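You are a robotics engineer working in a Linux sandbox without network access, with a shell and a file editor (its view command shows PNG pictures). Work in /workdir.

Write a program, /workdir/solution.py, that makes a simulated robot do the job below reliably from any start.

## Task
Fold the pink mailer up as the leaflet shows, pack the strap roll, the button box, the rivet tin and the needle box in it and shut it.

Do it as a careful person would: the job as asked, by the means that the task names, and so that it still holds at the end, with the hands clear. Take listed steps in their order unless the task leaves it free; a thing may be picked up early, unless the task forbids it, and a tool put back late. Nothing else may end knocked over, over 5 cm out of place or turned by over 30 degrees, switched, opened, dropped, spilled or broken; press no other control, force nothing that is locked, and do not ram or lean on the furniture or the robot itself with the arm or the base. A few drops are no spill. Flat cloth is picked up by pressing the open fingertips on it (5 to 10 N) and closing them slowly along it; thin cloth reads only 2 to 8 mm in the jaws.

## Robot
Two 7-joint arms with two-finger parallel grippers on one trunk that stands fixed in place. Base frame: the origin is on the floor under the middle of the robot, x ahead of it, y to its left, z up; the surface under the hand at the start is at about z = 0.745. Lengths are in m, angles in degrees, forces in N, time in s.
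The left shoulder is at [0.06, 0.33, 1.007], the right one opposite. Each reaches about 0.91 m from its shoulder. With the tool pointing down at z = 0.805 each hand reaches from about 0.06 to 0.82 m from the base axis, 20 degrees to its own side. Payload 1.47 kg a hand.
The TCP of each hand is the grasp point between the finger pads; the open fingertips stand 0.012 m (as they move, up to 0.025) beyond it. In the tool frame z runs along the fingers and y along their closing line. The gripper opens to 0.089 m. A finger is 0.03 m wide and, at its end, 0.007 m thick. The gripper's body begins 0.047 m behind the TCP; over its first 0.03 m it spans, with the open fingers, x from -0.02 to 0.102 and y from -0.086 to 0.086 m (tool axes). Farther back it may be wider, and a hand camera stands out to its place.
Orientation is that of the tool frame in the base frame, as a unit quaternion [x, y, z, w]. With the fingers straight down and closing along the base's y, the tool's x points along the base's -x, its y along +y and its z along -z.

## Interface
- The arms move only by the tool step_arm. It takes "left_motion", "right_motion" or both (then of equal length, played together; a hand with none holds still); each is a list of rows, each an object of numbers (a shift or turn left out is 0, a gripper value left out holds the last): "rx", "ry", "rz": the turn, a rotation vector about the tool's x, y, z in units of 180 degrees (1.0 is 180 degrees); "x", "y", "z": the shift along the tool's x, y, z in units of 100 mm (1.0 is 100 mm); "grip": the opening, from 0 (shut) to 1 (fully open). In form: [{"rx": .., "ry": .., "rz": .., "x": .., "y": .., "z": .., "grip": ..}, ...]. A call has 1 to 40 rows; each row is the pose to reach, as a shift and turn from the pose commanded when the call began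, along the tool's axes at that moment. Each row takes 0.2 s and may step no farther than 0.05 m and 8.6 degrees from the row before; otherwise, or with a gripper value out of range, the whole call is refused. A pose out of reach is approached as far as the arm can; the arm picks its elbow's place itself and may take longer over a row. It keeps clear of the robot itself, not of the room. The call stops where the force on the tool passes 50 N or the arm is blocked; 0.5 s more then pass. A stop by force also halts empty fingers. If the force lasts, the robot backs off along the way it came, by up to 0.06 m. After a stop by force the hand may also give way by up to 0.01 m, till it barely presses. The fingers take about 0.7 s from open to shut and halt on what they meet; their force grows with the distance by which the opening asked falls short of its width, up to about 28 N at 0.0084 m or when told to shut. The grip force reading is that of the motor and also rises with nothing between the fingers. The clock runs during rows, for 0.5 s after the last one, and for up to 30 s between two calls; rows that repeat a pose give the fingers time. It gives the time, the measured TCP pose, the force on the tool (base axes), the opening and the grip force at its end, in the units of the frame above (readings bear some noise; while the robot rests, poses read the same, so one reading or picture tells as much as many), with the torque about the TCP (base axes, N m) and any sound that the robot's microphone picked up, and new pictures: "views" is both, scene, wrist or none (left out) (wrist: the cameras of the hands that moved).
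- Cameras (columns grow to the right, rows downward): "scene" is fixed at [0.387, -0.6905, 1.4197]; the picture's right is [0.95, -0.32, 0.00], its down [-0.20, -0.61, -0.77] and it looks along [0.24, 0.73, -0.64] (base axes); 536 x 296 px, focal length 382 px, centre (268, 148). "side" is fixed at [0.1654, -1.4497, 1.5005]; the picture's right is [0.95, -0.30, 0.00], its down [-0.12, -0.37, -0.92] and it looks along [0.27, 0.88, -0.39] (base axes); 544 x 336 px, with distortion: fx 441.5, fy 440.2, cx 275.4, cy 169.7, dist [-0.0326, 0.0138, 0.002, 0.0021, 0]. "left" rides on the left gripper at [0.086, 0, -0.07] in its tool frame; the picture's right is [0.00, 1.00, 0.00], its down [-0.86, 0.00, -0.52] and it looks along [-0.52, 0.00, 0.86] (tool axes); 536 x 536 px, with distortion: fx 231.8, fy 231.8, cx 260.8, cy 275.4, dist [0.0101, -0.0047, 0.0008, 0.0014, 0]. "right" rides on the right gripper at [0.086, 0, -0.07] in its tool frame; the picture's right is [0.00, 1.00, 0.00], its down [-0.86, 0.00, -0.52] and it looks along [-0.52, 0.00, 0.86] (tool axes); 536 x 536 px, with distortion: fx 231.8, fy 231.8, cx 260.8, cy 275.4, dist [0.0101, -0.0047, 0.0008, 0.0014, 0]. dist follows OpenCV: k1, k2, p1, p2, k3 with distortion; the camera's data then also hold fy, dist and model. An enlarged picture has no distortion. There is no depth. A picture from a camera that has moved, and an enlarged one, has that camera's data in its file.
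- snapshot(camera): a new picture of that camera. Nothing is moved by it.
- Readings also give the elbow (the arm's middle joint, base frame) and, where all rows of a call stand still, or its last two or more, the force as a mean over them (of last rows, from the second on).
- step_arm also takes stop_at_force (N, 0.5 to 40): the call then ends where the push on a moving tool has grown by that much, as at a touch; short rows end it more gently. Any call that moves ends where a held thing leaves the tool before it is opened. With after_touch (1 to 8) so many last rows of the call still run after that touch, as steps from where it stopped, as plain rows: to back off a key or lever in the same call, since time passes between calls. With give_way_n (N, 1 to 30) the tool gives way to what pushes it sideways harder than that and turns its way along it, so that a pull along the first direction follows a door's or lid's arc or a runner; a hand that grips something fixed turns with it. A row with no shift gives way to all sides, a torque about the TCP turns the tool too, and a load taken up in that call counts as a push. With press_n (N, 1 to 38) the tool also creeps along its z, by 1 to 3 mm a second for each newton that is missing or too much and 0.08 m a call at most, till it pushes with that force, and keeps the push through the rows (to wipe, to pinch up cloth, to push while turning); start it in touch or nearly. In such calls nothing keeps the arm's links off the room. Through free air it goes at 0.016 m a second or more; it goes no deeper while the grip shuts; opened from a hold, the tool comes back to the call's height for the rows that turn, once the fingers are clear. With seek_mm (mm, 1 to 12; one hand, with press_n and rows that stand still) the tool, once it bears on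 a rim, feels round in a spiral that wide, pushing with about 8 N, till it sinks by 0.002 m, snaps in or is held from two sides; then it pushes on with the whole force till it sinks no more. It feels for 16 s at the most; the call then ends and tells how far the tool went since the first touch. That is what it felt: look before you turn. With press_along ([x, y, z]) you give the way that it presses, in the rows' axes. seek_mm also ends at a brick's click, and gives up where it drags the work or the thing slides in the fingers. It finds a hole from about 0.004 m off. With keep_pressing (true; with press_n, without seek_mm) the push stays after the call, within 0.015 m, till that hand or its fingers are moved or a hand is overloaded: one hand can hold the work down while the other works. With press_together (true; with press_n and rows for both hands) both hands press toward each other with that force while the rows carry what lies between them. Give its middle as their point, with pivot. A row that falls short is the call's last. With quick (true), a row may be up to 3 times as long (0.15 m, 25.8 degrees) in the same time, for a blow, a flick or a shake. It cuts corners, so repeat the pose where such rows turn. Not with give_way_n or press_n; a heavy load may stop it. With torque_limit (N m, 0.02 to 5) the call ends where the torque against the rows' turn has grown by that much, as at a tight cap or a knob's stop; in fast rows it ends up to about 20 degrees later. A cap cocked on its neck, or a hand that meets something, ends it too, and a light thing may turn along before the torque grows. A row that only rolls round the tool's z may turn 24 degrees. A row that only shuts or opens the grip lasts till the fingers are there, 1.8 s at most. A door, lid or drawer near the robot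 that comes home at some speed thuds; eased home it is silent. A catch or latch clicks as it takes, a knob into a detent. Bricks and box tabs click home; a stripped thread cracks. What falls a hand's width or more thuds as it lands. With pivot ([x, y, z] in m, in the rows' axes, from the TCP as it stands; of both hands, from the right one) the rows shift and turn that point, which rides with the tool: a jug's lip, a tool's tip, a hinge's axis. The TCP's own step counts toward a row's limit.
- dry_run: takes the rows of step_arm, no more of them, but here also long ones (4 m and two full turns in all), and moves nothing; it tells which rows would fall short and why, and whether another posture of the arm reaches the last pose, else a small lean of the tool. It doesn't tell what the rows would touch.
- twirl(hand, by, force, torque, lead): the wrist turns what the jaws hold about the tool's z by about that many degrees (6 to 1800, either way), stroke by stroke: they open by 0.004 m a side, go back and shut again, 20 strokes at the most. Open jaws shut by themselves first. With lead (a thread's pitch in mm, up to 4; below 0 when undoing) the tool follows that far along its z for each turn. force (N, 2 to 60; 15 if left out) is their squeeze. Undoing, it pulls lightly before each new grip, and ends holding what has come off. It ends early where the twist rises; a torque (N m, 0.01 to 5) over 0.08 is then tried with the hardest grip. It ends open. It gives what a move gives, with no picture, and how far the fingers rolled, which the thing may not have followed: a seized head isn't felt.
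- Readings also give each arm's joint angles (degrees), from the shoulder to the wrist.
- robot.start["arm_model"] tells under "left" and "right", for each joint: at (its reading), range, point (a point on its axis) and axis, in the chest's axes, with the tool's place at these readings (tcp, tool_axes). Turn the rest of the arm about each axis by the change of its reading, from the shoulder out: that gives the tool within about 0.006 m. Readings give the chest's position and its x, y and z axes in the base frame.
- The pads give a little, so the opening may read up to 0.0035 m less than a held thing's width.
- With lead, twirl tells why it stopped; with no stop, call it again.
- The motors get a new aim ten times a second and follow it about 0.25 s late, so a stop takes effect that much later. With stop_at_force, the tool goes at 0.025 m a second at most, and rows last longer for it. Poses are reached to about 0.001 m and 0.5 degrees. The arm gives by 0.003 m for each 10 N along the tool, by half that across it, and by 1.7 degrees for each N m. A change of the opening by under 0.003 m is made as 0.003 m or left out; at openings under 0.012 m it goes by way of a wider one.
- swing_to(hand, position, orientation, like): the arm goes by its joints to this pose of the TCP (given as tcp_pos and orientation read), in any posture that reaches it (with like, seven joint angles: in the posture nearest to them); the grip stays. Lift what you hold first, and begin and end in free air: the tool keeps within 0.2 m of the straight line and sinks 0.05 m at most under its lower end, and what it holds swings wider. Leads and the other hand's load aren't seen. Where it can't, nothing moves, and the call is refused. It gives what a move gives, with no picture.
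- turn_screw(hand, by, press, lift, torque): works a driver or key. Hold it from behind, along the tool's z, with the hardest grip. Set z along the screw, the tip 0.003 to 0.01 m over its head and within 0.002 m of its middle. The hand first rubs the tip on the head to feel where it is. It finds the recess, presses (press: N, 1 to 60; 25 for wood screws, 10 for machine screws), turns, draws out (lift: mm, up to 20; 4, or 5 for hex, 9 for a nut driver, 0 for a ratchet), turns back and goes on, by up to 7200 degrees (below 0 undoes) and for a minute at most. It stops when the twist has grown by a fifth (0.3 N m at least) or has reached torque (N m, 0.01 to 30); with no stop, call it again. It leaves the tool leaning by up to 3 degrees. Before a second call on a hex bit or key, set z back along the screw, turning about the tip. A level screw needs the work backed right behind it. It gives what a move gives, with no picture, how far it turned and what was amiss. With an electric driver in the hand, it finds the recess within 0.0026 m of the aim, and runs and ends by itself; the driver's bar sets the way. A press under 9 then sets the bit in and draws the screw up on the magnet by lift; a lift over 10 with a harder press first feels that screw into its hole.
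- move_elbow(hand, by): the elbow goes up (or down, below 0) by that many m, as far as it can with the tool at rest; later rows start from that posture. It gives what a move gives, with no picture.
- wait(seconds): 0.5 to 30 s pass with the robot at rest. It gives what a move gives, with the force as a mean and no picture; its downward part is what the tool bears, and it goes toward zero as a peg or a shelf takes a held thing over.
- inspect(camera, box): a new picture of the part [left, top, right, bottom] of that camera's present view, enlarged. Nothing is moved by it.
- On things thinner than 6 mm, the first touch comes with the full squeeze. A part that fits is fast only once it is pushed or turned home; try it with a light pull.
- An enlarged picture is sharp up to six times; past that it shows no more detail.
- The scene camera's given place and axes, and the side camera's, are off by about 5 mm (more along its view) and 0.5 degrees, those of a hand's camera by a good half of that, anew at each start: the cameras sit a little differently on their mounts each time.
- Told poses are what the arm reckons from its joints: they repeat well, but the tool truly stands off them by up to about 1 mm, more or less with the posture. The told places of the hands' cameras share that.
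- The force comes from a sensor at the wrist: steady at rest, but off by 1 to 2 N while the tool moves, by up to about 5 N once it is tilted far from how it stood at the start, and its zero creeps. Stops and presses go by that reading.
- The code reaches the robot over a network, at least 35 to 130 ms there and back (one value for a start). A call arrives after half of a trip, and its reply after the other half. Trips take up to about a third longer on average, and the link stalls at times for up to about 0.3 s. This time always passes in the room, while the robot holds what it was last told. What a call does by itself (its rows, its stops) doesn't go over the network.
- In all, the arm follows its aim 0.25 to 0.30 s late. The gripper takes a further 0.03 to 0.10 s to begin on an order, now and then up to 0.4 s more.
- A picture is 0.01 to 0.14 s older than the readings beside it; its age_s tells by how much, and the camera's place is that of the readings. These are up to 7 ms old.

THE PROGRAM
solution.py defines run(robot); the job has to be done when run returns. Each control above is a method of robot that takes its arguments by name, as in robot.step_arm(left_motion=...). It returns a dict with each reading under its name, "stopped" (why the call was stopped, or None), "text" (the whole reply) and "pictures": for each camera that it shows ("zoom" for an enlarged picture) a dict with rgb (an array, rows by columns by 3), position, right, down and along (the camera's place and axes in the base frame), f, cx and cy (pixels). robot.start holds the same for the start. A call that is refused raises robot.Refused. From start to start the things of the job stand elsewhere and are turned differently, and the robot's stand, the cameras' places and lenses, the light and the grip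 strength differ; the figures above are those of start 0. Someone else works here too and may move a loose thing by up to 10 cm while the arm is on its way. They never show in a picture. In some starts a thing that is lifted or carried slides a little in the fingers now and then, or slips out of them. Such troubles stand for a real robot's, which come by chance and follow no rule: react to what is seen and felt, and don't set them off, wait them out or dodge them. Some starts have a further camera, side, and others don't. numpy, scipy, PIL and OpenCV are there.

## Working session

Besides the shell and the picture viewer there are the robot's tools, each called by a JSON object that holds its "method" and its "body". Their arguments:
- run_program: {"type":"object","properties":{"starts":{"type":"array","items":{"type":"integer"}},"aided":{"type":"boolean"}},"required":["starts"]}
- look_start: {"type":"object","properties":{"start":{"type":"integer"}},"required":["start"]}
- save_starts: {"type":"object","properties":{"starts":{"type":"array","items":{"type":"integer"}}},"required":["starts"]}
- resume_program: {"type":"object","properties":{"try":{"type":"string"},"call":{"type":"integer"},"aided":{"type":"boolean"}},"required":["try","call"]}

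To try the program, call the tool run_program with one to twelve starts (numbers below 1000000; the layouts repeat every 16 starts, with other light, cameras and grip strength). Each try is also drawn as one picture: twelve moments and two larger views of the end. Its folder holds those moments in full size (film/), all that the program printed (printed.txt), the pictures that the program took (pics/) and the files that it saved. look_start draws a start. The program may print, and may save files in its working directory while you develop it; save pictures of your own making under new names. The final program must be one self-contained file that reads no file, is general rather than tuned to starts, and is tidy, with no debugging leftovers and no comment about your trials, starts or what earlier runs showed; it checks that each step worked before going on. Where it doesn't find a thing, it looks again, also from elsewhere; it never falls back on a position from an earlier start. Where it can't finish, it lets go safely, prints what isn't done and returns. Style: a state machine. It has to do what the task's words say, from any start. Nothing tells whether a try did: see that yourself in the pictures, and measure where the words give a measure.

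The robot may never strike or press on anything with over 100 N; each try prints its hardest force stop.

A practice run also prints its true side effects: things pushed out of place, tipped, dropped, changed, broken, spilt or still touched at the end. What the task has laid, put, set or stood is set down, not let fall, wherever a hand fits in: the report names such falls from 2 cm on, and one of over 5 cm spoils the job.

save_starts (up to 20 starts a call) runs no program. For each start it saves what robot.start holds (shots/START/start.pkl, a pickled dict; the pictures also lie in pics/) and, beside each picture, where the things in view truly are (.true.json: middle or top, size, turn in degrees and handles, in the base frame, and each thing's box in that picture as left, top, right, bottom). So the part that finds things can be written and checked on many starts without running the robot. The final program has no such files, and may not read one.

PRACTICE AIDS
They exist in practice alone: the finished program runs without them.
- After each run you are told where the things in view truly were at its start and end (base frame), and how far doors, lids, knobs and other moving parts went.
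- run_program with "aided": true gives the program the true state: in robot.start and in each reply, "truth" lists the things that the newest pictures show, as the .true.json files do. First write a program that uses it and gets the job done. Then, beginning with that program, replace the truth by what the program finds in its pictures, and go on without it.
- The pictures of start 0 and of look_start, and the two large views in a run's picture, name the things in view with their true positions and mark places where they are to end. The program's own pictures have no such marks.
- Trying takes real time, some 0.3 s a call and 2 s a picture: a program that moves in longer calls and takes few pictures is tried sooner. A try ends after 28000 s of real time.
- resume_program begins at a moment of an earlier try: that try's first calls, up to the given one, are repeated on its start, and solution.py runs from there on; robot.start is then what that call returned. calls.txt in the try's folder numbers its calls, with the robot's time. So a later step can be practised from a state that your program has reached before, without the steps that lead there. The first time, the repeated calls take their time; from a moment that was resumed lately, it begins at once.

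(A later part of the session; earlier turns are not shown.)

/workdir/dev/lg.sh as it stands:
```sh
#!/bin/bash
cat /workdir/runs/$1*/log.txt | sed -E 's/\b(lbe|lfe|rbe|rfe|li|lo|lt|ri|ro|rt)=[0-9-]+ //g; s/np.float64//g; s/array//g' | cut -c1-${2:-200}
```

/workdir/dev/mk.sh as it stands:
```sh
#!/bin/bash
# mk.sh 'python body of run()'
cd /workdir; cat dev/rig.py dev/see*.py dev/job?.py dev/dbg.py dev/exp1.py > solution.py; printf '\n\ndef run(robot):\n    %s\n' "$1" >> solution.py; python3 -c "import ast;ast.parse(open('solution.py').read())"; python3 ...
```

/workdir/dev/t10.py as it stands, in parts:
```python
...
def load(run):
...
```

```bash
cd /workdir; cat dev/rig.py; cat dev/dbg.py; cat dev/ftrace.py; cat dev/spy.py
```

```text
import re

import numpy as np
import cv2
from scipy.optimize import least_squares
from scipy.spatial.transform import Rotation

# Lengths are in mm and angles in degrees unless a name says otherwise.
HANDS = {1: "left", -1: "right"}
DOWN = np.diag([-1.0, 1.0, -1.0])       # fingers down, closing along v, camera towards the robot
UP = np.array([0.0, 0.0, 1.0])
JAW = 88.8
TABLE = 745.0
CARD = 3.0
ELBOW_UP = [20, 0, 0, 120, 0, 65, -140]  # joint angles of an easy posture over the table


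def sin(a):
    return np.sin(np.radians(a))


def cos(a):
    return np.cos(np.radians(a))


def turn(axis, a):
    return Rotation.from_euler(axis, a, degrees=True).as_matrix()


def span(a, b, step):
    """Evenly spaced values after a, up to and including b."""
    return np.linspace(a, b, int(np.ceil(abs(b - a) / step - 1e-6)) + 1)[1:]


def tip_length(width):
    """How far the fingertips stand beyond the TCP at this opening."""
    return np.interp(width / JAW, [0, .1, .2, .35, .5, .62, .75, .88, 1], [24.1, 24.8, 25.1, 24.9, 23.7, 22.1, 19.6, 16.4, 12.3])


class Pose:
    """TCP place and axes in the base frame, and the opening."""

    def __init__(self, p, R, width):
        self.p, self.R, self.width = np.array(p, float), R, float(width)

    def shifted(self, d, width=None):
        return Pose(self.p + d, self.R, self.width if width is None else width)

    def toward(self, other, t):
        rotvec = Rotation.from_matrix(self.R.T @ other.R).as_rotvec()
        return Pose(self.p + t * (other.p - self.p), self.R @ Rotation.from_rotvec(t * rotvec).as_matrix(),
                    self.width + t * (other.width - self.width))

    def angle_to(self, other):
        return np.degrees(Rotation.from_matrix(self.R.T @ other.R).magnitude())


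class Frame:
    """The mailer's floor: u towards the lid, v to the left, z up from the table."""

    def __init__(self, x, y, yaw, z=TABLE):
        self.origin, self.yaw, self.R = np.array([x, y, z], float), yaw, turn("z", yaw)

    def point(self, p, side=1):
        return self.origin + (np.asarray(p, float) * [1, side, 1]) @ self.R.T

    def moved(self, u, v):
        return Frame(*self.point([u, v, 0])[:2], self.yaw, self.origin[2])

    def local(self, p, side=1):
        return ((np.asarray(p, float) - self.origin) @ self.R) * [1, side, 1]

    def pose(self, side, tip, R, width, pad=0, across=0):
        """Pose that puts a fingertip point at tip; written for the left hand, mirrored for the right.

        pad is +1 or -1 for the end of that finger's pad and 0 for the point between the two."""
        mirror = np.diag([1.0, side, 1.0])
        tcp = np.asarray(tip, float) - R @ [across, pad * width / 2, tip_length(width)]
        return Pose(self.point(tcp, side), self.R @ mirror @ R @ mirror, width)


class Trouble(Exception):
    """A step did not turn out as it should."""


class Rig:
    """Turns lists of poses into step_arm rows and keeps track of what was commanded."""

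    def __init__(self, robot):
        self.robot = robot
        self.reply = robot.start
        self.aim = {s: self.measured(s) for s in HANDS}
        self.unsure = {s: False for s in HANDS}
        self.clicks = 0
        self.carrier = None         # the hand that carries an item
        self.shoulder = 1000 * np.add(robot.start["arm_model"]["left"]["point"][0], robot.start["chest position"])

    def read(self, side, name):
        return np.array(self.reply[HANDS[side] + "_" + name], float)

    def measured(self, side):
        return Pose(1000 * self.read(side, "tcp_pos"), Rotation.from_quat(self.read(side, "orientation")).as_matrix(),
                    1000 * self.read(side, "width"))

    def force(self, side):
        return self.read(side, "contact_force")

    def resync(self, side):
        now = self.measured(side)
        self.aim[side] = Pose(now.p, now.R, self.aim[side].width)

    def dense(self, side, waypoints, step, swing):
        poses, last = [], self.aim[side]
        for goal in waypoints:
            count = max(1, np.linalg.norm(goal.p - last.p) / step, last.angle_to(goal) / swing)
            poses += [last.toward(goal, t) for t in span(0, 1, 1 / np.ceil(count))]
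            last = goal
        return poses

    def rows(self, side, poses):
        start, rows = self.aim[side], []
        for pose in poses:
            shift = start.R.T @ (pose.p - start.p) / 100
            rotvec = Rotation.from_matrix(start.R.T @ pose.R).as_rotvec() / np.pi
            values = [*shift, *rotvec, np.clip(pose.width / JAW, 0, 1)]
            rows.append(dict(zip(("x", "y", "z", "rx", "ry", "rz", "grip"), map(float, values))))
        return rows

    def call(self, chunk, options):
        """One step_arm call; tells what kept it from its last row, if anything."""
        self.reply = self.robot.step_arm(**{HANDS[s] + "_motion": self.rows(s, poses) for s, poses in chunk.items()}, **options)
        self.clicks += self.reply["text"].count("click")
        short = self.reply["stopped"] or " ".join(line for line in self.reply["text"].split("\n") if "out of reach" in line)
        self.aim.update({s: poses[-1] for s, poses in chunk.items()})
        for s in HANDS if self.reply["stopped"] else chunk:
            if short or "press_n" in options:
                self.resync(s)
                self.unsure[s] = True
            elif self.unsure[s] and np.linalg.norm(self.force(s)) < 1.5:
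                self.resync(s)
                self.unsure[s] = False
        if short and "stop_at_force" not in options and "left the" not in short: print("   SHORT", short[:170], [self.read(s, "joint angles").round() for s in HANDS], [self.force(s) for s in HANDS])  # dbg
        return short

    def raise_elbow(self, side):
        """Raises an elbow that has sagged to either side, since a wall may stand close by."""
        shoulder = self.shoulder * [1, side, 1]
        way = (self.aim[side].p - 260 * self.aim[side].R[:, 2] - shoulder)[:2]
        if abs(np.linalg.det([way / np.linalg.norm(way), (1000 * self.read(side, "elbow") - shoulder)[:2]])) > 35:
            self.reply = self.robot.move_elbow(hand=HANDS[side], by=.3)

    def swing(self, side, pose, like=ELBOW_UP):
        self.reply = self.robot.swing_to(hand=HANDS[side], position=(pose.p / 1000).tolist(),
                                         orientation=Rotation.from_matrix(pose.R).as_quat().tolist(), like=like)
        self.resync(side)

    def unwind(self, side):
        """In free air, undoes the twist that a shoulder gathers while its upper arm stands upright."""
        self.raise_elbow(side)
        joints = self.read(side, "joint angles").tolist()
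        if abs(joints[2]) > 45:
            self.swing(side, self.aim[side], [joints[0] + joints[2], 0, 0, *joints[3:]])

    def plan(self, paths, step, swing):
        todo = {s: self.dense(s, way, step, swing) for s, way in paths.items()}
        length = max(map(len, todo.values()))
        return {s: poses + poses[-1:] * (length - len(poses)) for s, poses in todo.items()}, length

    def move(self, paths, step=45, swing=8.3, slack=6, **options):
        """Plays {side: waypoints}. With stop_at_force it tells whether something was touched."""
        if swing > 8.6:
            options["quick"] = True
        for _ in range(12):
            todo, length = self.plan(paths, step, swing)
            done = 40
            short = self.call({s: poses[:done] for s, poses in todo.items()}, options)
            if "as much as was asked" in short:
                return True
            if "passed its limit" in short or "blocked" in short:
                raise Trouble("a hand ran into something")
            if "left the tool" in short:
                if self.carrier in paths:
                    raise Trouble("the item slipped out of the jaws")
                done = int(re.search(r"row (\d+)", short).group(1)) - 1
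            if done >= length:
                if short and any(np.linalg.norm(self.aim[s].p - poses[-1].p) > slack or self.aim[s].angle_to(poses[-1]) > 1.5 * slack
                                 for s, poses in todo.items()):
                    raise Trouble("a pose is out of reach")
                return False
            paths = {s: poses[done:] for s, poses in todo.items()}
        raise Trouble("a move kept being stopped")

    def go(self, side, *waypoints, **options):
        return self.move({side: waypoints}, **options)

    def travel(self, paths):
        """A brisk move through free air, with the elbows up."""
        for s in paths:
            self.raise_elbow(s)
        self.move(paths, step=60, swing=18, slack=25)

    def press(self, side, direction, newtons, waypoints, **options):
        along = [float(x) for x in self.aim[side].R.T @ direction]
        self.go(side, *waypoints, press_n=newtons, press_along=along, slack=np.inf, **options)

    def wait(self, seconds):
        self.reply = self.robot.wait(seconds=seconds)


# ---- debugging
_HEARD=[]
def _T(r):
    return {t['name'].replace('pink mailer','').strip():t for t in r.get('truth',[])}
def _ab(n): return ''.join(w[0] for w in n.replace(' wall','').replace('wall ','').replace('lid wing','wing').replace(' flap','').split())
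def _say(self,tag='',z=0,log=False):
    r=self.rig.reply; t=_T(r)
    s=' '.join(_ab(n)+'=%.0f'%x['now'] for n,x in sorted(t.items()) if 'now' in x and abs(x['now'])>1.5)
    b=t.get('')
    if z: s+=' Z '+' '.join(_ab(n)+'=%.0f'%(1000*x['centre'][2]-746.5) for n,x in sorted(t.items()) if 'now' in x and _ab(n) in('lbe','rbe','li','ri','t','b'))
    f=lambda k:' '.join('%.1f'%x for x in r[k+'_contact_force'])
    print('%.0f'%r['time'],tag,'|',s,'|',b and '%.0f %.0f %.0f y%.0f t%.0f'%(*(1000*np.array(b['centre'])),b['yaw']+90,b['tilt']) or '','| L',f('left'),'R',f('right'),' '.join(_HEARD),file=open('log.txt','a')); _HEARD.clear()
def _seen(self,views,m):
    self.say('SEEN %.1f %.1f y%.1f %s mis %.2f'%(m['x'],m['y'],m['yaw'],' '.join(_ab(n)+'=%.0f'%m[n] for n in sorted(self.loose)),mismatch(views,m)),log=True)
    import pickle
    self.count=getattr(self,'count',0)+1
    for v in views:
        im=v.rgb[...,::-1].copy(); cs,_=cv2.findContours((v.draw(m)>.5).astype(np.uint8),cv2.RETR_LIST,cv2.CHAIN_APPROX_NONE); cv2.drawContours(im,cs,-1,(0,255,0),1)
        cv2.imwrite('fit%02d_%s.jpg'%(self.count,v.hand),(im*(.7+.3*v.clear[...,None])).astype(np.uint8))
Job.say=_say; Job.seen=_seen
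_View,_refit=View,refit
class View(_View):
    def __init__(s,hand,picture,tool,table=None,other=None):
        s.args=dict(hand=hand,pic={k:v for k,v in picture.items() if k!='rgb'},png=cv2.imencode('.png',picture['rgb'])[1],tool=_plain(tool),table=table,other=other)
        _View.__init__(s,hand,picture,tool,table,other)
def refit(views,known,loose,doubtful):
    import pickle,sys,time
    job=sys._getframe(1).f_locals['self']; t0=time.process_time(); out=_refit(views,known,loose,doubtful)
    pickle.dump(dict(views=[v.args for v in views],known=dict(known),loose=list(loose),doubtful=list(doubtful),out=dict(out),truth=job.rig.reply.get('truth'),t=job.rig.reply['time'],where=sys._getframe(2).f_code.co_name,cpu=time.process_time()-t0),open('looks.pkl','ab'))
    return out
_ARM={'left': {'at': [71.76, -25.66, -42.3, 123.94, -17.4, 76.39, -143.34], 'range': [[-175.0, 175.0], [-116.0, 118.0], [-175.0, 175.0], [-3.0, 181.0], [-175.0, 175.0], [-95.0, 178.0], [-175.0, 175.0]], 'point': [[0.06, 0.33, 0.0], [0.06, 0.33, 0.0], [0.0203, 0.4505, 0.2641], [0.0648, 0.4283, 0.2809], [0.3596, 0.2378, 0.2713], [0.3596, 0.2378, 0.2713], [0.4204, 0.1925, 0.1742]], 'axis': [[0.0, 0.0, -1.0], [0.9498, 0.313, 0.0], [0.1355, -0.4112, -0.9014], [0.5125, 0.8077, -0.2914], [-0.7791, 0.5801, 0.2376], [0.5971, 0.8022, -0.0009], [0.0024, -0.0006, 1.0]], 'slides': [False, False, False, False, False, False, False], 'tcp': [0.42, 0.1926, 0.0244], 'tool_axes': [[-1.0, 0.0, 0.0024], [0.0, 1.0, 0.0006], [-0.0024, 0.0006, -1.0]]}, 'right': {'at': [83.4, -16.67, -49.47, 112.56, -12.84, 78.74, -142.3], 'range': [[-175.0, 175.0], [-116.0, 118.0], [-175.0, 175.0], [-3.0, 181.0], [-175.0, 175.0], [-95.0, 178.0], [-175.0, 175.0]], 'point': [[0.06, -0.33, 0.0], [0.06, -0.33, 0.0], [0.0503, -0.4135, 0.2807], [0.0937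, -0.3856, 0.2905], [0.3817, -0.1848, 0.2976], [0.3817, -0.1848, 0.2976], [0.4418, -0.1383, 0.2006]], 'axis': [[0.0, 0.0, 1.0], [-0.9934, 0.1149, 0.0], [-0.033, -0.2849, 0.958], [-0.5619, 0.798, 0.218], [0.7759, 0.5998, -0.1955], [-0.6116, 0.7912, 0.0], [-0.0002, -0.0001, -1.0]], 'slides': [False, False, False, False, False, False, False], 'tcp': [0.4418, -0.1383, 0.0508], 'tool_axes': [[-1.0, 0.0, 0.0002], [0.0, 1.0, -0.0001], [-0.0002, -0.0001, -1.0]]}}
def _plain(x):
    if isinstance(x,Frame): return ('Frame',*map(float,x.origin[:2]),float(x.yaw))
    if isinstance(x,Pose): return ('Pose',x.p.tolist(),x.R.tolist(),x.width)
    if isinstance(x,np.ndarray): return ('arr',x.round(3).tolist())
    if isinstance(x,dict): return {k:_plain(v) for k,v in x.items()}
    if isinstance(x,list): return [_plain(v) for v in x]
    if isinstance(x,(float,np.floating)): return round(float(x),3)
    return x
def _rich(x):
    if isinstance(x,tuple) and x and x[0]=='Frame': return Frame(*x[1:])
    if isinstance(x,tuple) and x and x[0]=='Pose': return Pose(x[1],np.array(x[2]),x[3])
    if isinstance(x,tuple) and x and x[0]=='arr': return np.array(x[1],np.float32)
    if isinstance(x,dict): return {k:_rich(v) for k,v in x.items()}
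    if isinstance(x,list): return [_rich(v) for v in x]
    return x
def _dump(job,state):
    d={k:_plain(v) for k,v in vars(job).items() if k not in('robot','rig','last','count')}
    open('state_%s.txt'%state,'w').write(repr(dict(d,carrier=job.rig.carrier,aim=_plain(job.rig.aim),time=job.rig.reply['time'])))
Job.mark=_dump
class _Spy:
    def __init__(s,robot): s.r=robot; s.start=robot.start; s.Refused=robot.Refused; s.q=[robot.start[h+'_joint angles'] for h in('left','right')]
    def __getattr__(s,name):
        def f(**k):
            import pickle,sys
            r=getattr(s.r,name)(**k)
            _HEARD.extend(l[:150] for l in r['text'].split('\n') if re.search('heard|left the tool',l))
            if name=='snapshot' and 'truth' in r: s.job.rig.reply={**s.job.rig.reply,'truth':r['truth']}
            if name in('step_arm','move_elbow','swing_to'):
                fr=sys._getframe(); names=[]
                while fr: names.append(fr.f_code.co_name); fr=fr.f_back
                q=[r[h+'_joint angles'] for h in('left','right')]
                pickle.dump(dict(name=name,k=k,q0=s.q,q=q,t=r['time'],stopped=r['stopped'],where=[n for n in names if hasattr(Job,n)][:3],f=[r[h+'_contact_force'] for h in('left','right')]),open('spy.pkl','ab')); s.q=q
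            return r
        return f
def make(robot,init=None):
    robot=_Spy(robot)
    robot.start.setdefault('arm_model',_ARM)
    job=robot.job=Job(robot)
    if init:
        init=_rich(init); init.pop('time',0); job.rig.aim=init.pop('aim',job.rig.aim); job.rig.carrier=init.pop('carrier',None)
        for k,v in init.items(): setattr(job,k,v)
    return job
def drive(robot,state='survey',until='done',init=None,hook=None):
    job=make(robot,init); seen={}
    if hook: hook(job)
    while state not in(until,'done'):
        print('==',state,'%.1f'%job.rig.reply['time'],file=open('log.txt','a'))
        seen[state]=seen.get(state,0)+1; _dump(job,state+(str(seen[state]) if seen[state]>1 else ''))
        try: state=getattr(job,state)()
        except (Trouble,robot.Refused) as e:
            print('%.0f'%job.rig.reply['time'],state,'TROUBLE',str(e)[:200]); job.say('TROUBLE '+str(e)[:200])
            for c in('left','right','scene'): robot.snapshot(camera=c)
            state=job.setback(state)
    _dump(job,state)
    return job
import sys; sys.path.insert(0,'/workdir/dev')
from fake import *
import itertools
i=int(sys.argv[1]); h=sys.argv[2]; rob=run(i,os.environ.get('U','done')); last=None
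for w,g in itertools.groupby([e for e in rob.log if e['h'][0]==h],key=lambda e:e['where']):
    g=list(g); e=g[-1]; sw=[x['sw'] for x in g]
    if last is None or max(abs(np.array(sw)-last['sw']))>float(os.environ.get('D',6)) or abs(e['q'][2]-last['q'][2])>15:
        print('%-36s n=%2d sw %4.0f (%4.0f..%4.0f) ey %.0f jump %.0f'%(w,len(g),e['sw'],min(sw),max(sw),1000*max(x['ey'] for x in g),max(x['jump'] for x in g)),e['q'].round().astype(int).tolist())
    last=e
import sys; sys.path.insert(0,'/workdir/dev')
from fake import *
def load(run):
    f=open(glob.glob(f'/workdir/runs/{run}*')[0]+'/spy.pkl','rb'); out=[]
    while True:
        try: out.append(pickle.load(f))
        except EOFError: return out
def targets(h,q0,rows):
    p0,R0=K[h].fk(q0)[:2]
    return [(p0+R0@np.array([r['x'],r['y'],r['z']])*.1,R0@Rot.from_rotvec(np.pi*np.array([r['rx'],r['ry'],r['rz']])).as_matrix()) for r in rows]
def swivel(h,q):
    P=K[h].fk(q)[2]; a=P[4]-P[0]; a/=np.linalg.norm(a); e=P[3]-P[0]; side=np.cross([0,0,1],a); side/=np.linalg.norm(side); up=np.cross(a,side)
    return np.degrees(np.arctan2(e@side,e@up))*(1 if h=='left' else -1)
if __name__=='__main__':
  for c in load(sys.argv[1]):
    for i,h in enumerate(K):
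        q0,q1=np.radians(c['q0'][i]),np.radians(c['q'][i]); rows=c['k'].get(h+'_motion')
        if c['name']=='step_arm' and rows:
            q=q0
            for p,R in targets(h,q0,rows): q,_=follow(K[h],q,p,R,4)
            if abs(swivel(h,q1)-swivel(h,q0))>4 or abs(swivel(h,q)-swivel(h,q0))>4:
                print('%.0f %s %-12s n=%2d sw %4.0f -> %4.0f (minnorm %4.0f) ey %.0f'%(c['t'],h[0],c['where'][0],len(rows),swivel(h,q0),swivel(h,q1),swivel(h,q),1000*abs(K[h].fk(q1)[2][2:4,1]).max()),np.degrees(q1).round().astype(int).tolist())
        elif c['k'].get('hand')==h: print('%.0f %s %-12s ELBOW sw %4.0f -> %4.0f'%(c['t'],h[0],c['where'][0],swivel(h,q0),swivel(h,q1)))
```

```bash
cd /workdir; grep -l "passed its limit" runs/0[5-7]*/printed.txt | head -30; for f in $(grep -l "passed its limit" runs/0[67]*/printed.txt); do d=$(dirname $f); echo $d; grep -B2 "TROUBLE a hand" $d/log.txt | sed -E 's/\b(lbe|lfe|rbe|rfe|li|lo|lt|ri|ro|rt)=[0-9-]+ //g' | cut -c1-150; done; grep -h "dragged" runs/076*/log.txt | sed -E 's/\b(lbe|lfe|rbe|rfe|li|lo|lt|ri|ro|rt)=[0-9-]+ //g' | cut -c1-150
```

```text
runs/053_start10/printed.txt
runs/054_start0/printed.txt
runs/058_start1/printed.txt
runs/060_start1/printed.txt
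runs/060_start12/printed.txt
runs/061_start1/printed.txt
runs/071_start154/printed.txt
runs/076_start208/printed.txt
runs/060_start1
== back_wall 54.9
56 SEEN 464.9 14.7 y-0.2 f=86 mis 0.00 | f=88 | 465 19 747 y0 t0 | L -0.4 0.4 3.3 R -0.1 0.2 0.0 
60 TROUBLE a hand ran into something | f=70 | 449 16 751 y-2 t1 | L -1.1 -3.2 -0.5 R 0.0 -1.4 -0.3 
--
416 dragged | f=88 | 458 14 747 y5 t0 | L 2.8 -1.4 -0.5 R -9.3 -5.2 27.0 
420 pressed | f=88 | 458 15 746 y5 t0 | L 3.6 -1.5 -1.9 R -9.1 -4.6 27.4 
422 TROUBLE a hand ran into something | f=88 | 460 21 747 y5 t0 | L 1.1 -1.4 0.2 R -0.2 0.5 3.2 
--
446 SEEN 457.0 17.2 y5.2 b=3 f=90 mis 0.03 | f=88 | 459 22 746 y5 t0 | L 0.1 0.3 0.2 R 0.2 0.1 0.7 
450 SEEN 456.2 11.4 y4.3 b=-4 f=89 mis 0.03 | b=88 f=90 | 456 21 749 y5 t2 | L -0.2 0.0 3.0 R 0.3 0.1 0.8 
453 TROUBLE a hand ran into something | f=89 | 456 22 747 y5 t1 | L 0.7 0.7 -0.1 R -0.1 -1.7 2.7 
--
487 hoisted | b=88 f=88 Z b=86 | 454 25 801 y7 t0 | L 0.2 -0.1 -0.8 R 0.1 -0.3 1.2 
488 scooped | b=88 f=88 Z b=86 | 454 25 801 y7 t0 | L 0.2 -0.1 -0.5 R 0.5 -0.6 0.6 
504 TROUBLE a hand ran into something | f=88 | 455 30 747 y8 t0 | L 0.5 1.0 -1.4 R -0.2 -0.6 6.3 
runs/060_start12
282 scooped | f=62 Z | 486 90 774 y-2 t26 | L 0.0 -0.3 0.2 R 0.5 -0.3 -1.1 
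294 righted | b=86 f=88 Z b=32 | 493 90 747 y-2 t0 | L 0.2 0.4 2.7 R 0.5 0.6 -2.3 
306 TROUBLE a hand ran into something | f=88 | 494 92 747 y-2 t1 | L -0.2 1.9 2.0 R 0.6 -2.0 3.7 
runs/061_start1
36 doubt [('front', 22, 22)] 26 26 | f=22 | 422 30 746 y4 t0 | L 0.0 0.4 0.0 R 7.0 0.7 25.1 
36 SEEN 421.0 30.2 y4.2 f=22 mis 0.00 | f=22 | 422 30 746 y4 t0 | L 0.0 0.4 0.0 R 7.0 0.7 25.1 
40 TROUBLE a hand ran into something | f=49 | 430 31 748 y4 t1 | L -1.9 1.0 -0.5 R 1.5 -0.4 2.9 
runs/071_start154
312 SEEN 463.1 13.6 y1.0 b=-0 f=77 mis 0.01 | f=77 | 464 13 746 y0 t0 | L 0.2 -0.1 0.1 R -0.1 0.3 -0.5 
318 SEEN 462.0 12.5 y1.6 b=-0 f=87 mis 0.01 | b=80 f=88 | 463 13 747 y1 t0 | L 0.3 -1.5 2.7 R 0.2 0.3 -0.7 
322 TROUBLE a hand ran into something | b=80 f=88 | 463 14 747 y1 t0 | L 0.2 -0.4 0.2 R 0.6 0.3 3.3 
--
350 SEEN 462.0 9.5 y1.0 b=4 f=76 mis 0.01 | f=77 | 463 10 746 y1 t0 | L 0.5 0.3 0.0 R 0.1 0.2 -0.5 
356 SEEN 461.4 10.2 y0.9 b=3 f=87 mis 0.01 | b=79 f=88 | 462 10 746 y1 t0 | L 0.9 -0.1 0.8 R 0.0 0.5 -0.5 
362 TROUBLE a hand ran into something | b=78 f=88 | 462 10 747 y1 t0 | L 0.3 -0.3 0.5 R -1.0 -0.1 3.2 
--
388 SEEN 461.8 9.2 y1.0 b=4 f=76 mis 0.01 | f=77 | 462 10 746 y1 t0 | L 0.4 0.1 0.3 R 0.2 0.2 -0.7 
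394 SEEN 460.1 8.6 y0.9 b=4 f=87 mis 0.01 | b=78 f=88 | 461 9 747 y1 t0 | L 0.1 -0.5 0.8 R 0.1 0.3 -0.5 
399 TROUBLE a hand ran into something | b=78 f=88 | 461 9 747 y1 t0 | L 0.5 0.5 0.7 R 0.7 1.5 0.8 
runs/076_start208
284 squeezed w 9.2 | f=88 | 491 69 747 y-6 t0 | L 1.0 -2.6 1.8 R 0.0 0.6 3.5 
287 dragged | f=88 | 492 68 746 y-6 t0 | L -9.7 7.8 31.2 R 2.6 -0.9 1.2 heard: click, click
288 TROUBLE a hand ran into something | f=88 | 490 68 747 y-6 t0 | L 0.3 0.9 2.0 R 0.2 -1.3 0.9 
279 dragged | f=88 | 498 15 746 y4 t0 | L 1.3 3.5 0.6 R -8.5 -10.3 27.4 heard: click, click
322 dragged | f=88 | 498 13 746 y3 t0 | L -9.4 9.1 28.0 R 2.4 -0.2 1.8 heard: click, click
274 dragged | f=88 | 492 86 746 y-5 t0 | L -8.5 7.3 25.5 R 1.4 1.1 0.8 heard: click, click
317 dragged | f=88 | 491 88 746 y-4 t0 | L 2.8 0.4 0.6 R -7.9 -8.2 25.8 heard: click, click
281 dragged | f=88 | 495 2 746 y3 t0 | L 2.8 0.4 -0.1 R -7.9 -8.8 26.2 heard: click, click
325 dragged | f=88 | 495 1 746 y2 t0 | L -7.8 8.8 26.2 R 2.0 -1.6 1.7 heard: click, click
277 dragged | f=88 | 458 -1 746 y7 t0 | L 3.1 0.3 -0.9 R -8.9 -8.7 30.5 heard: click, click
320 dragged | f=88 | 456 -1 746 y6 t0 | L -7.2 9.4 28.3 R 2.7 -0.8 1.3 heard: click, click
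282 dragged | f=88 | 498 -24 746 y7 t0 | L 1.8 0.1 3.2 R -8.0 -5.3 23.6 heard: click, click
327 dragged | f=88 | 496 -25 746 y6 t0 | L -7.0 8.1 25.0 R 1.9 -1.3 -0.1 heard: click, click
281 dragged | f=88 | 493 10 746 y7 t0 | L 2.7 0.6 1.6 R -8.5 -8.4 27.2 
324 dragged | f=88 | 492 8 746 y6 t0 | L -10.3 11.5 33.6 R 2.6 -2.0 0.9 heard: click, click
267 dragged | f=88 | 488 -113 746 y3 t0 | L 3.1 0.4 2.0 R -10.0 -7.5 30.9 heard: click, click
310 dragged | f=88 | 487 -114 746 y2 t0 | L -8.1 9.0 26.9 R 2.0 -1.5 2.0 heard: click, click
271 dragged | f=88 | 499 83 746 y-7 t0 | L -8.4 7.4 27.4 R 2.2 -0.8 1.1 heard: click, click
315 dragged | f=88 | 499 84 746 y-6 t0 | L 2.0 3.0 0.1 R -8.7 -10.2 28.8 heard: click, click
292 dragged | f=88 | 493 -76 746 y7 t0 | L 4.0 1.8 2.9 R -10.9 -7.1 29.2 heard: click, click
336 dragged | f=88 | 493 -77 746 y6 t0 | L -8.4 10.5 29.0 R 2.5 -2.1 0.5 heard: click, click
287 dragged | f=88 | 492 68 746 y-6 t0 | L -9.7 7.8 31.2 R 2.6 -0.9 1.2 heard: click, click
344 dragged | f=88 | 488 69 746 y-7 t0 | L -11.3 8.4 31.4 R 2.4 -1.7 1.9 
388 dragged | f=88 | 493 70 746 y0 t0 | L 2.8 1.8 2.5 R -8.9 -11.0 28.9 
283 dragged | f=88 | 494 44 746 y-1 t0 | L -9.1 8.6 30.9 R 2.0 0.8 1.7 heard: click, click
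325 dragged | f=88 | 492 45 746 y0 t0 | L 3.1 1.5 1.5 R -10.1 -11.1 29.9 
284 dragged | f=88 | 485 -74 746 y6 t0 | L 2.2 0.4 -0.4 R -11.2 -9.3 32.2 heard: click, click
326 dragged | f=89 | 483 -76 746 y5 t0 | L -7.3 10.5 30.0 R 2.5 -1.1 1.8 heard: click, click
```

```bash
cd /workdir; cat dev/job1.py; cat dev/res.py
```

```text
# ---------------------------------------------------------------- hand poses
# All are written for the left hand; s is +1 for it and -1 for the right, e is -1 at the front wall and +1 at the back.

WALLS = {-1: "front", 1: "back"}


def leaning(lean=0, tilt=0, roll=0):
    """Fingers down, with the wrist leant outwards and tilted towards the robot, after a roll of the camera inwards."""
    return turn("y", -tilt) @ turn("x", -lean) @ turn("z", roll) @ DOWN


def floor_presser(box, s, z):
    return box.pose(s, [42, -9, z + 3.3], leaning(28, roll=180), 0)


def wall_lifter(box, s, wall, gap=0, rise=0, width=76):
    """The near pad of the open jaws against the front wall's edge."""
    v, lean, tilt = (np.interp(wall, [45, 88], ends) for ends in ([28, 45], [0, 25], [6, 3.5]))
    return box.pose(s, [-61.5 - 62.5 * cos(wall) - CARD / 2 * sin(wall) - gap, v, 62.5 * sin(wall) + rise], leaning(lean, tilt, 90), width, 1)


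def wall_raiser(box, s, wall, start, gap=0):
    """The same pad, reaching down behind the edge of a wall that stood at the angle start, as the jaws close in on it."""
    depth = np.interp(wall, [start, start + 15, 88], [min(16, 62.5 * sin(start) - 3), 16, 26])
    return wall_lifter(box, s, wall, gap, -depth, np.interp(wall, [20, 42, 88], [76, 50, 30]))


def wall_grip(box, s, lean, wall, width, reach):
    """Jaws from above on the front wall."""
    return box.pose(s, [-61.5 - reach * cos(wall), 45, CARD / 2 + reach * sin(wall)], leaning(lean, 90 - wall, 90), width)


def ear_grip(box, s, wall, ear, width=0, under=True):
    """Jaws slantwise on the corner of the back wall's ear; when open, the lower pad lies against it."""
    up_wall, off_wall = np.array([cos(wall), 0, sin(wall)]), np.array([-sin(wall), 0, cos(wall)])
    outward = np.array([0, 1.0, 0])
    along, normal = cos(ear) * outward + sin(ear) * off_wall, cos(ear) * off_wall - sin(ear) * outward
    z = -(cos(35) * along + sin(35) * up_wall)
    R = np.column_stack([np.cross(normal, z), normal, z])
    offset = max(width - CARD, 0) / 2 if under else 0
    return box.pose(s, np.array([61.5, 95, CARD / 2]) + 34 * (up_wall + along) + offset * normal, R, width)


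def wall_folder(box, s, wall, width=0):
    """The grip that swings the back wall; the ear is bent so that the hand stays clear of table and card."""
    return ear_grip(box, s, wall, np.interp(wall, [0, 30, 90, 145], [50, 35, 10, -22]), width)


def ear_pusher(box, s, e, wall, ear, gap=0):
    """Shut fingers, reaching in from the side under the lid's wing, against the outside of an ear."""
    R = turn("z", np.interp(ear, [40, 150], [0, 30 if e > 0 else 0])) @ leaning(58, 0, 180)
    normal, along = np.array([e * cos(ear), sin(ear), 0]), np.array([-e * sin(ear), cos(ear), 0])
    off = np.abs(normal @ R[:, :2]) @ [15, 7] + CARD / 2 + gap
    hinge = np.array([e * (62.5 + 27 * cos(wall)), 95, 27])
    return box.pose(s, hinge + np.interp(ear, [0, 90, 168], [32, 36, 38 if e > 0 else 31]) * along + off * normal, R, 0)


def wing_pusher(box, s, wall, gap=0, v=112):
    """Shut fingers, reaching in from the side, against the back of the upright lid's wing."""
    return box.pose(s, [61.5 + 142 * cos(wall) + 17 + gap, v, 142 * sin(wall)], leaning(58, 0, 180), 0)


def side_chain(outer, top, inner, reach):
    """Place (v, z) on the outside of a side flap, that far along its inner wall."""
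    way = lambda a: np.array([cos(a), sin(a)])
    return [98, CARD / 2] + 63 * way(outer) + 7 * way(outer + top) + reach * way(outer + top + inner) + CARD / 2 * way(outer + top + inner - 90)


def side_finger(box, s, v, z, lean, width):
    """The inner pad's end at (v, z), near the front wall; the closer in it works, the more it tilts its camera off the lid."""
    tilt = np.interp(v, [140, 190], [12, 0])
    return box.pose(s, [np.interp(v, [160, 205], [-31, -50]), v, z + 15 * sin(tilt)], leaning(lean, tilt, 180), width, 1)


def side_straddler(box, s, v, z, lean, width):
    """Jaws astride a side flap, with the outer pad's end at (v, z)."""
    return side_finger(box, s, v - width * cos(lean), z + width * sin(lean), lean, width)


def side_scoop(box, s, edge, lean, depth, width=0):
    """The back of the inner finger under the side flap's edge, with its tip that much beyond it."""
    v, z = edge - depth * np.array([sin(lean), cos(lean)]) + (7 + depth / 8) * np.array([cos(lean), -sin(lean)])
    return side_finger(box, s, v, z, lean, width)


def side_roller(box, s, outer, top, inner, reach, lean=20, width=52):
    """The inner fingertip on the outside of the inner wall: first its back corner touches, then its pad."""
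    back = np.interp(outer + top + inner + lean, [165, 185], [7, 0])
    return side_finger(box, s, *side_chain(outer, top, inner, reach) + back * np.array([cos(lean), -sin(lean)]), lean, width)


def side_lifter(box, s, outer):
    """The scoop under the edge of a side flap that stands at this angle."""
    return side_scoop(box, s, side_chain(outer, 7, 7, 60), np.interp(outer, [20, 60], [35, 22]), 26, np.interp(outer, [25, 60], [0, 52]))


def side_rise(box, s, start):
    return [side_lifter(box, s, a) for a in span(start, 58, 5)] + [side_roller(box, s, a, 8, 8, 36) for a in (62, 66, 70, 74, 78, 82, 86, 90)]


def side_clamp(box, s, z, width=0, lean=0):
    """Jaws from above, centred on a rolled side wall."""
    return side_finger(box, s, 94.5 - width / 2, z, lean, width)


def facing(item, spot, s, others, tries):
    """The spot, turned to suit the wrist; a round thing is taken where the fingers have room, another way at each try."""
    if not item.round:
        return Frame(*spot.origin[:2], s * ((s * spot.yaw + item.roll - 20) % 180 + 20 - item.roll), TRAY)
    ways = [Frame(*spot.origin[:2], s * yaw, TRAY) for yaw in (40, 60, 28, 85, 110, 135, 155, 170, 185, 200)]
    ways = [way for way in ways if finger_room(item, way, others) > 4] or [max(ways, key=lambda way: finger_room(item, way, others))]
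    return ways[tries % len(ways)]


def item_grip(item, spot, s, rise=0, gap=None):
    """Jaws round an item that stands at this spot, with the fingertips just clear of the ground; shut on it if no gap is given."""
    R = leaning(item.lean * s * np.sign(item.place[1]), item.tilt, item.roll)
    z = 2.5 + np.abs(R[2, :2]) @ [15, item.width / 2 + 7] + rise
    pose = spot.pose(s, [0, 0, z], R, min(item.width + (gap or 0), JAW))
    return Pose(pose.p, pose.R, 0) if gap is None else pose


def lid_chain(lid, tuck, along_lid, along_tuck=None):
    """Point on the outside of the lid, or of its tuck flap, and the outward normal there."""
    way = lambda a: np.array([-sin(a), 0, cos(a)])
    normal = way(lid - 90 if along_tuck is None else lid + tuck - 90)
    return [62.3, 0, 64.5] + along_lid * way(lid) + (along_tuck or 0) * way(lid + tuck) + CARD / 2 * normal, normal


def wing_folder(box, s, wing, gap=0):
    """Jaws from the side: the near fingertip sweeps the wing round while the far finger backs the upright lid."""
    R = leaning(70, 0, 90)
    way, normal = np.array([-sin(wing), cos(wing), 0]), np.array([cos(wing), sin(wing), 0])
    reach, give = np.interp(wing, [110, 155], [45, 35]), np.interp(wing, [0, 20, 105, 135], [0, 5, 5, 0])
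    tip = [63.5, 87, 113] + reach * way + (np.abs(normal @ R[:, :2]) @ [15, 3.5] + CARD / 2 + gap - give) * normal + [3.5, 0, 0]
    return box.pose(s, tip, R, max(65 + np.interp(wing, [95, 125], [6, 0]) - tip[0], 14 if wing < 90 else 0), 1)


def tuck_grip(box, s, lid, tuck, width=0, v=58):
    """Level jaws from the side on the tuck flap, with the camera towards its crease."""
    point, normal = lid_chain(lid, tuck, 120, 28)
    R = np.column_stack([np.cross(normal, [0, -1, 0]), normal, [0, -1, 0]])
    return box.pose(s, point - CARD / 2 * normal + [0, v, 0], R, width)


def box_backer(box, s, gap=0):
    """Shut fingers behind the middle of the back wall."""
    return box.pose(s, [74.5 + gap, 5, 40], leaning(35, -25, 180), 0)


def tuck_driver(box, s, lid, tuck, tilt=0, width=80, gap=0):
    """Open jaws astride the lid's front crease, with the near fingertip on the outside of the tuck flap."""
    point, normal = lid_chain(lid, tuck, 120, 31)
    R = leaning(0, tilt, 90)
    return box.pose(s, point + gap * normal - np.interp(lid + tuck - tilt, [80, 100], [7, 0]) * R[:, 1], R, width, 1)


def lid_presser(box, s, lid, reach, tilt, width, gap=0):
    """The same jaws with the far fingertip on top of the lid."""
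    point, normal = lid_chain(lid, 0, reach)
    return box.pose(s, point + gap * normal, leaning(0, tilt, 90), width, -1)


def roll_of(s, pose):
    """How far the camera is rolled inwards, within the range that the wrist can turn through."""
    return (np.degrees(np.arctan2(-s * pose.R[1, 0], -pose.R[0, 0])) + 60) % 360 - 60


def unwound(s, start, goal):
    """Poses from one downward pose to another that roll the way the wrist can."""
    rolls = [roll_of(s, pose) for pose in (start, goal)]
    a, b = [Pose(pose.p, turn("z", -s * roll) @ pose.R, pose.width) for pose, roll in zip((start, goal), rolls)]
    steps = [(t, a.toward(b, t)) for t in span(0, 1, 1 / (1 + abs(rolls[1] - rolls[0]) // 60))]
    return [Pose(pose.p, turn("z", s * np.interp(t, [0, 1], rolls)) @ pose.R, pose.width) for t, pose in steps]


def upright(pose):
    """The nearest orientation with the fingers straight down."""
    axis = np.cross(pose.R[:, 2], -UP)
    return Rotation.from_rotvec(axis / (np.linalg.norm(axis) + 1e-9) * np.arccos(np.clip(-pose.R[2, 2], -1, 1))).as_matrix() @ pose.R
# res.py RUN MARK [STATE] [UNTIL] : builds solution.py to resume from a dumped state; prints the call number
import sys,subprocess,glob
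run=glob.glob('/workdir/runs/%s*'%sys.argv[1])[0]; mark=sys.argv[2]
state=sys.argv[3] if len(sys.argv)>3 else mark; until=sys.argv[4] if len(sys.argv)>4 else 'done'
d=open(f'{run}/state_{mark}.txt').read(); t=eval(d)['time']
calls=[l.split() for l in open(run+'/calls.txt') if l.strip() and l.split()[0].isdigit()]
n=[int(c[0]) for c in calls if float(c[1])<=t+.06 and c[3] not in('snapshot','inspect')][-1]
subprocess.run(['/workdir/dev/mk.sh',f'drive(robot,{state!r},{until!r},{d})'])
print(run.split('/')[-1],'call',n)
```

```bash
cd /workdir; ls runs/076_start208/pics | grep -E "^15[0-9]"; python3 - <<'E'
import pickle,numpy as np
f=open('runs/076_start208/spy.pkl','rb'); out=[]
while True:
    try: out.append(pickle.load(f))
    except EOFError: break
for c in out:
    if 278<c['t']<289:
        print(c['t'],c['name'],c['where'],c['stopped'],c['f'],c['q'][0])
        for k,v in c['k'].items():
            if k.endswith('motion'):
                for r in v: print('    ',k[:1],{a:round(b*(100 if a in 'xyz' else 180 if a!='grip' else 88.8),1) for a,b in r.items()})
E
```

```text
152_left.json
152_left.png
158_left.json
158_left.png
159_right.json
159_right.png
278.6 step_arm ['roll_side', 'sides'] None [[0.7, -1.2, 2.2], [-1.8, -1.2, 4.7]] [8.9, 7.5, 13.1, 145.8, -10.8, 14.8, 25.5]
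     l {'x': -0.5, 'y': 0.7, 'z': 1.8, 'rx': 1.5, 'ry': 0.0, 'rz': 0.0, 'grip': 34.0}
     l {'x': -1.1, 'y': 1.5, 'z': 3.5, 'rx': 3.0, 'ry': -0.0, 'rz': 0.0, 'grip': 32.0}
280.6 step_arm ['seat_tabs', 'sides'] None [[-4.3, -7.8, 14.9], [0.8, 3.9, 1.8]] [9.9, 8.1, 11.6, 145.3, -14.6, 15.1, 28.9]
     l {'x': -1.6, 'y': -2.3, 'z': 6.9, 'rx': 2.0, 'ry': 0.0, 'rz': -0.0, 'grip': 26.0}
     l {'x': -1.6, 'y': -4.3, 'z': 6.8, 'rx': 2.0, 'ry': 0.0, 'rz': -0.0, 'grip': 22.0}
     l {'x': -1.6, 'y': -6.3, 'z': 6.7, 'rx': 2.0, 'ry': 0.0, 'rz': -0.0, 'grip': 18.0}
     l {'x': -1.6, 'y': -8.3, 'z': 6.7, 'rx': 2.0, 'ry': 0.0, 'rz': -0.0, 'grip': 14.0}
     l {'x': -1.6, 'y': -10.4, 'z': 7.5, 'rx': 2.0, 'ry': 0.0, 'rz': -0.0, 'grip': 0.0}
     l {'x': -1.6, 'y': -10.4, 'z': 7.5, 'rx': 2.0, 'ry': 0.0, 'rz': -0.0, 'grip': 0.0}
     l {'x': -1.6, 'y': -10.4, 'z': 7.5, 'rx': 2.0, 'ry': 0.0, 'rz': -0.0, 'grip': 0.0}
281.8 step_arm ['seat_tabs', 'sides'] None [[0.0, -2.8, -0.5], [0.1, 2.8, 2.7]] [11.4, 9.1, 10.0, 145.3, -18.2, 14.7, 32.2]
     l {'x': -1.5, 'y': 5.5, 'z': 6.0, 'rx': 0.0, 'ry': 0.0, 'rz': 0.0, 'grip': 28.0}
     l {'x': -1.5, 'y': 5.5, 'z': 6.0, 'rx': 0.0, 'ry': 0.0, 'rz': 0.0, 'grip': 28.0}
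     l {'x': -0.0, 'y': 5.5, 'z': -0.8, 'rx': 0.0, 'ry': 0.0, 'rz': 0.0, 'grip': 28.0}
283.9 step_arm ['seat_tabs', 'sides'] None [[1.0, -2.6, 1.8], [0.0, 0.6, 3.5]] [10.6, 8.7, 10.2, 145.3, -17.1, 15.1, 30.6]
     l {'x': 0.0, 'y': 2.5, 'z': -0.0, 'rx': 0.0, 'ry': 0.0, 'rz': 0.0, 'grip': 26.0}
     l {'x': 0.0, 'y': 0.5, 'z': -0.1, 'rx': 0.0, 'ry': 0.0, 'rz': 0.0, 'grip': 22.0}
     l {'x': 0.0, 'y': -1.5, 'z': -0.2, 'rx': 0.0, 'ry': 0.0, 'rz': 0.0, 'grip': 18.0}
     l {'x': 0.0, 'y': -3.5, 'z': -0.0, 'rx': 0.0, 'ry': 0.0, 'rz': 0.0, 'grip': 14.0}
     l {'x': 0.0, 'y': -5.5, 'z': 0.8, 'rx': 0.0, 'ry': 0.0, 'rz': 0.0, 'grip': 0.0}
     l {'x': 0.0, 'y': -5.5, 'z': 0.8, 'rx': 0.0, 'ry': 0.0, 'rz': 0.0, 'grip': 0.0}
     l {'x': 0.0, 'y': -5.5, 'z': 0.8, 'rx': 0.0, 'ry': 0.0, 'rz': 0.0, 'grip': 0.0}
287.1 step_arm ['seat_tabs', 'sides'] None [[-9.7, 7.8, 31.2], [2.6, -0.9, 1.2]] [15.2, 9.5, 6.7, 143.4, -26.4, 18.1, 40.3]
     l {'x': -0.0, 'y': 0.9, 'z': -0.0, 'rx': 0.0, 'ry': 0.0, 'rz': 0.0, 'grip': 0.0}
     l {'x': -0.0, 'y': 1.7, 'z': -0.0, 'rx': 0.0, 'ry': 0.0, 'rz': 0.0, 'grip': 0.0}
     l {'x': -0.3, 'y': 2.2, 'z': 1.4, 'rx': 1.0, 'ry': -0.0, 'rz': 0.0, 'grip': 0.0}
     l {'x': -0.6, 'y': 2.6, 'z': 2.8, 'rx': 2.0, 'ry': -0.0, 'rz': -0.0, 'grip': 0.0}
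     l {'x': -0.9, 'y': 3.0, 'z': 4.2, 'rx': 3.0, 'ry': 0.0, 'rz': -0.0, 'grip': 0.0}
     l {'x': -1.2, 'y': 3.4, 'z': 5.6, 'rx': 4.0, 'ry': -0.0, 'rz': -0.0, 'grip': 0.0}
     l {'x': -1.5, 'y': 3.8, 'z': 6.9, 'rx': 5.0, 'ry': 0.0, 'rz': -0.0, 'grip': 0.0}
     l {'x': -1.8, 'y': 3.8, 'z': 8.4, 'rx': 5.0, 'ry': -0.0, 'rz': -0.0, 'grip': 0.0}
     l {'x': -2.1, 'y': 3.8, 'z': 9.9, 'rx': 5.0, 'ry': -0.0, 'rz': -0.0, 'grip': 0.0}
     l {'x': -2.4, 'y': 3.8, 'z': 11.3, 'rx': 5.0, 'ry': -0.0, 'rz': -0.0, 'grip': 0.0}
     l {'x': -2.7, 'y': 3.8, 'z': 12.8, 'rx': 5.0, 'ry': -0.0, 'rz': -0.0, 'grip': 0.0}
     l {'x': -2.7, 'y': 3.8, 'z': 12.8, 'rx': 5.0, 'ry': -0.0, 'rz': -0.0, 'grip': 0.0}
     l {'x': -2.7, 'y': 3.8, 'z': 12.8, 'rx': 5.0, 'ry': -0.0, 'rz': -0.0, 'grip': 0.0}
288.0 step_arm ['seat_tabs', 'sides'] stopped in row 2 (left hand): the force on the tool passed its limit at 50 N (the readings are from after the stop); the commanded pose is now the measured one [[0.3, 0.9, 2.0], [0.2, -1.3, 0.9]] [14.5, 11.0, 7.2, 143.7, -25.4, 16.8, 39.0]
     l {'x': 0.8, 'y': -2.5, 'z': -4.7, 'rx': -5.0, 'ry': 0.0, 'rz': -0.0, 'grip': 16.0}
     l {'x': 0.8, 'y': -2.5, 'z': -4.7, 'rx': -5.0, 'ry': 0.0, 'rz': 0.0, 'grip': 26.0}
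     l {'x': 0.8, 'y': -2.5, 'z': -4.3, 'rx': -5.0, 'ry': 0.0, 'rz': 0.0, 'grip': 34.0}
     l {'x': 0.8, 'y': -2.5, 'z': -4.3, 'rx': -5.0, 'ry': 0.0, 'rz': 0.0, 'grip': 34.0}
     l {'x': 9.0, 'y': -5.9, 'z': -42.8, 'rx': -5.0, 'ry': 0.0, 'rz': 0.0, 'grip': 34.0}
     l {'x': 17.3, 'y': -9.2, 'z': -81.3, 'rx': -5.0, 'ry': 0.0, 'rz': 0.0, 'grip': 34.0}
     l {'x': 17.3, 'y': -9.2, 'z': -80.8, 'rx': -5.0, 'ry': 0.0, 'rz': 0.0, 'grip': 0.0}
     l {'x': 17.3, 'y': -9.2, 'z': -80.8, 'rx': -5.0, 'ry': 0.0, 'rz': 0.0, 'grip': 0.0}
     l {'x': 14.1, 'y': -7.9, 'z': -66.2, 'rx': -5.0, 'ry': 0.0, 'rz': 0.0, 'grip': 0.0}
     l {'x': 13.1, 'y': -7.5, 'z': -61.3, 'rx': -5.0, 'ry': 0.0, 'rz': 0.0, 'grip': 0.0}
     l {'x': 12.5, 'y': -7.2, 'z': -58.4, 'rx': -5.0, 'ry': 0.0, 'rz': 0.0, 'grip': 0.0}
```

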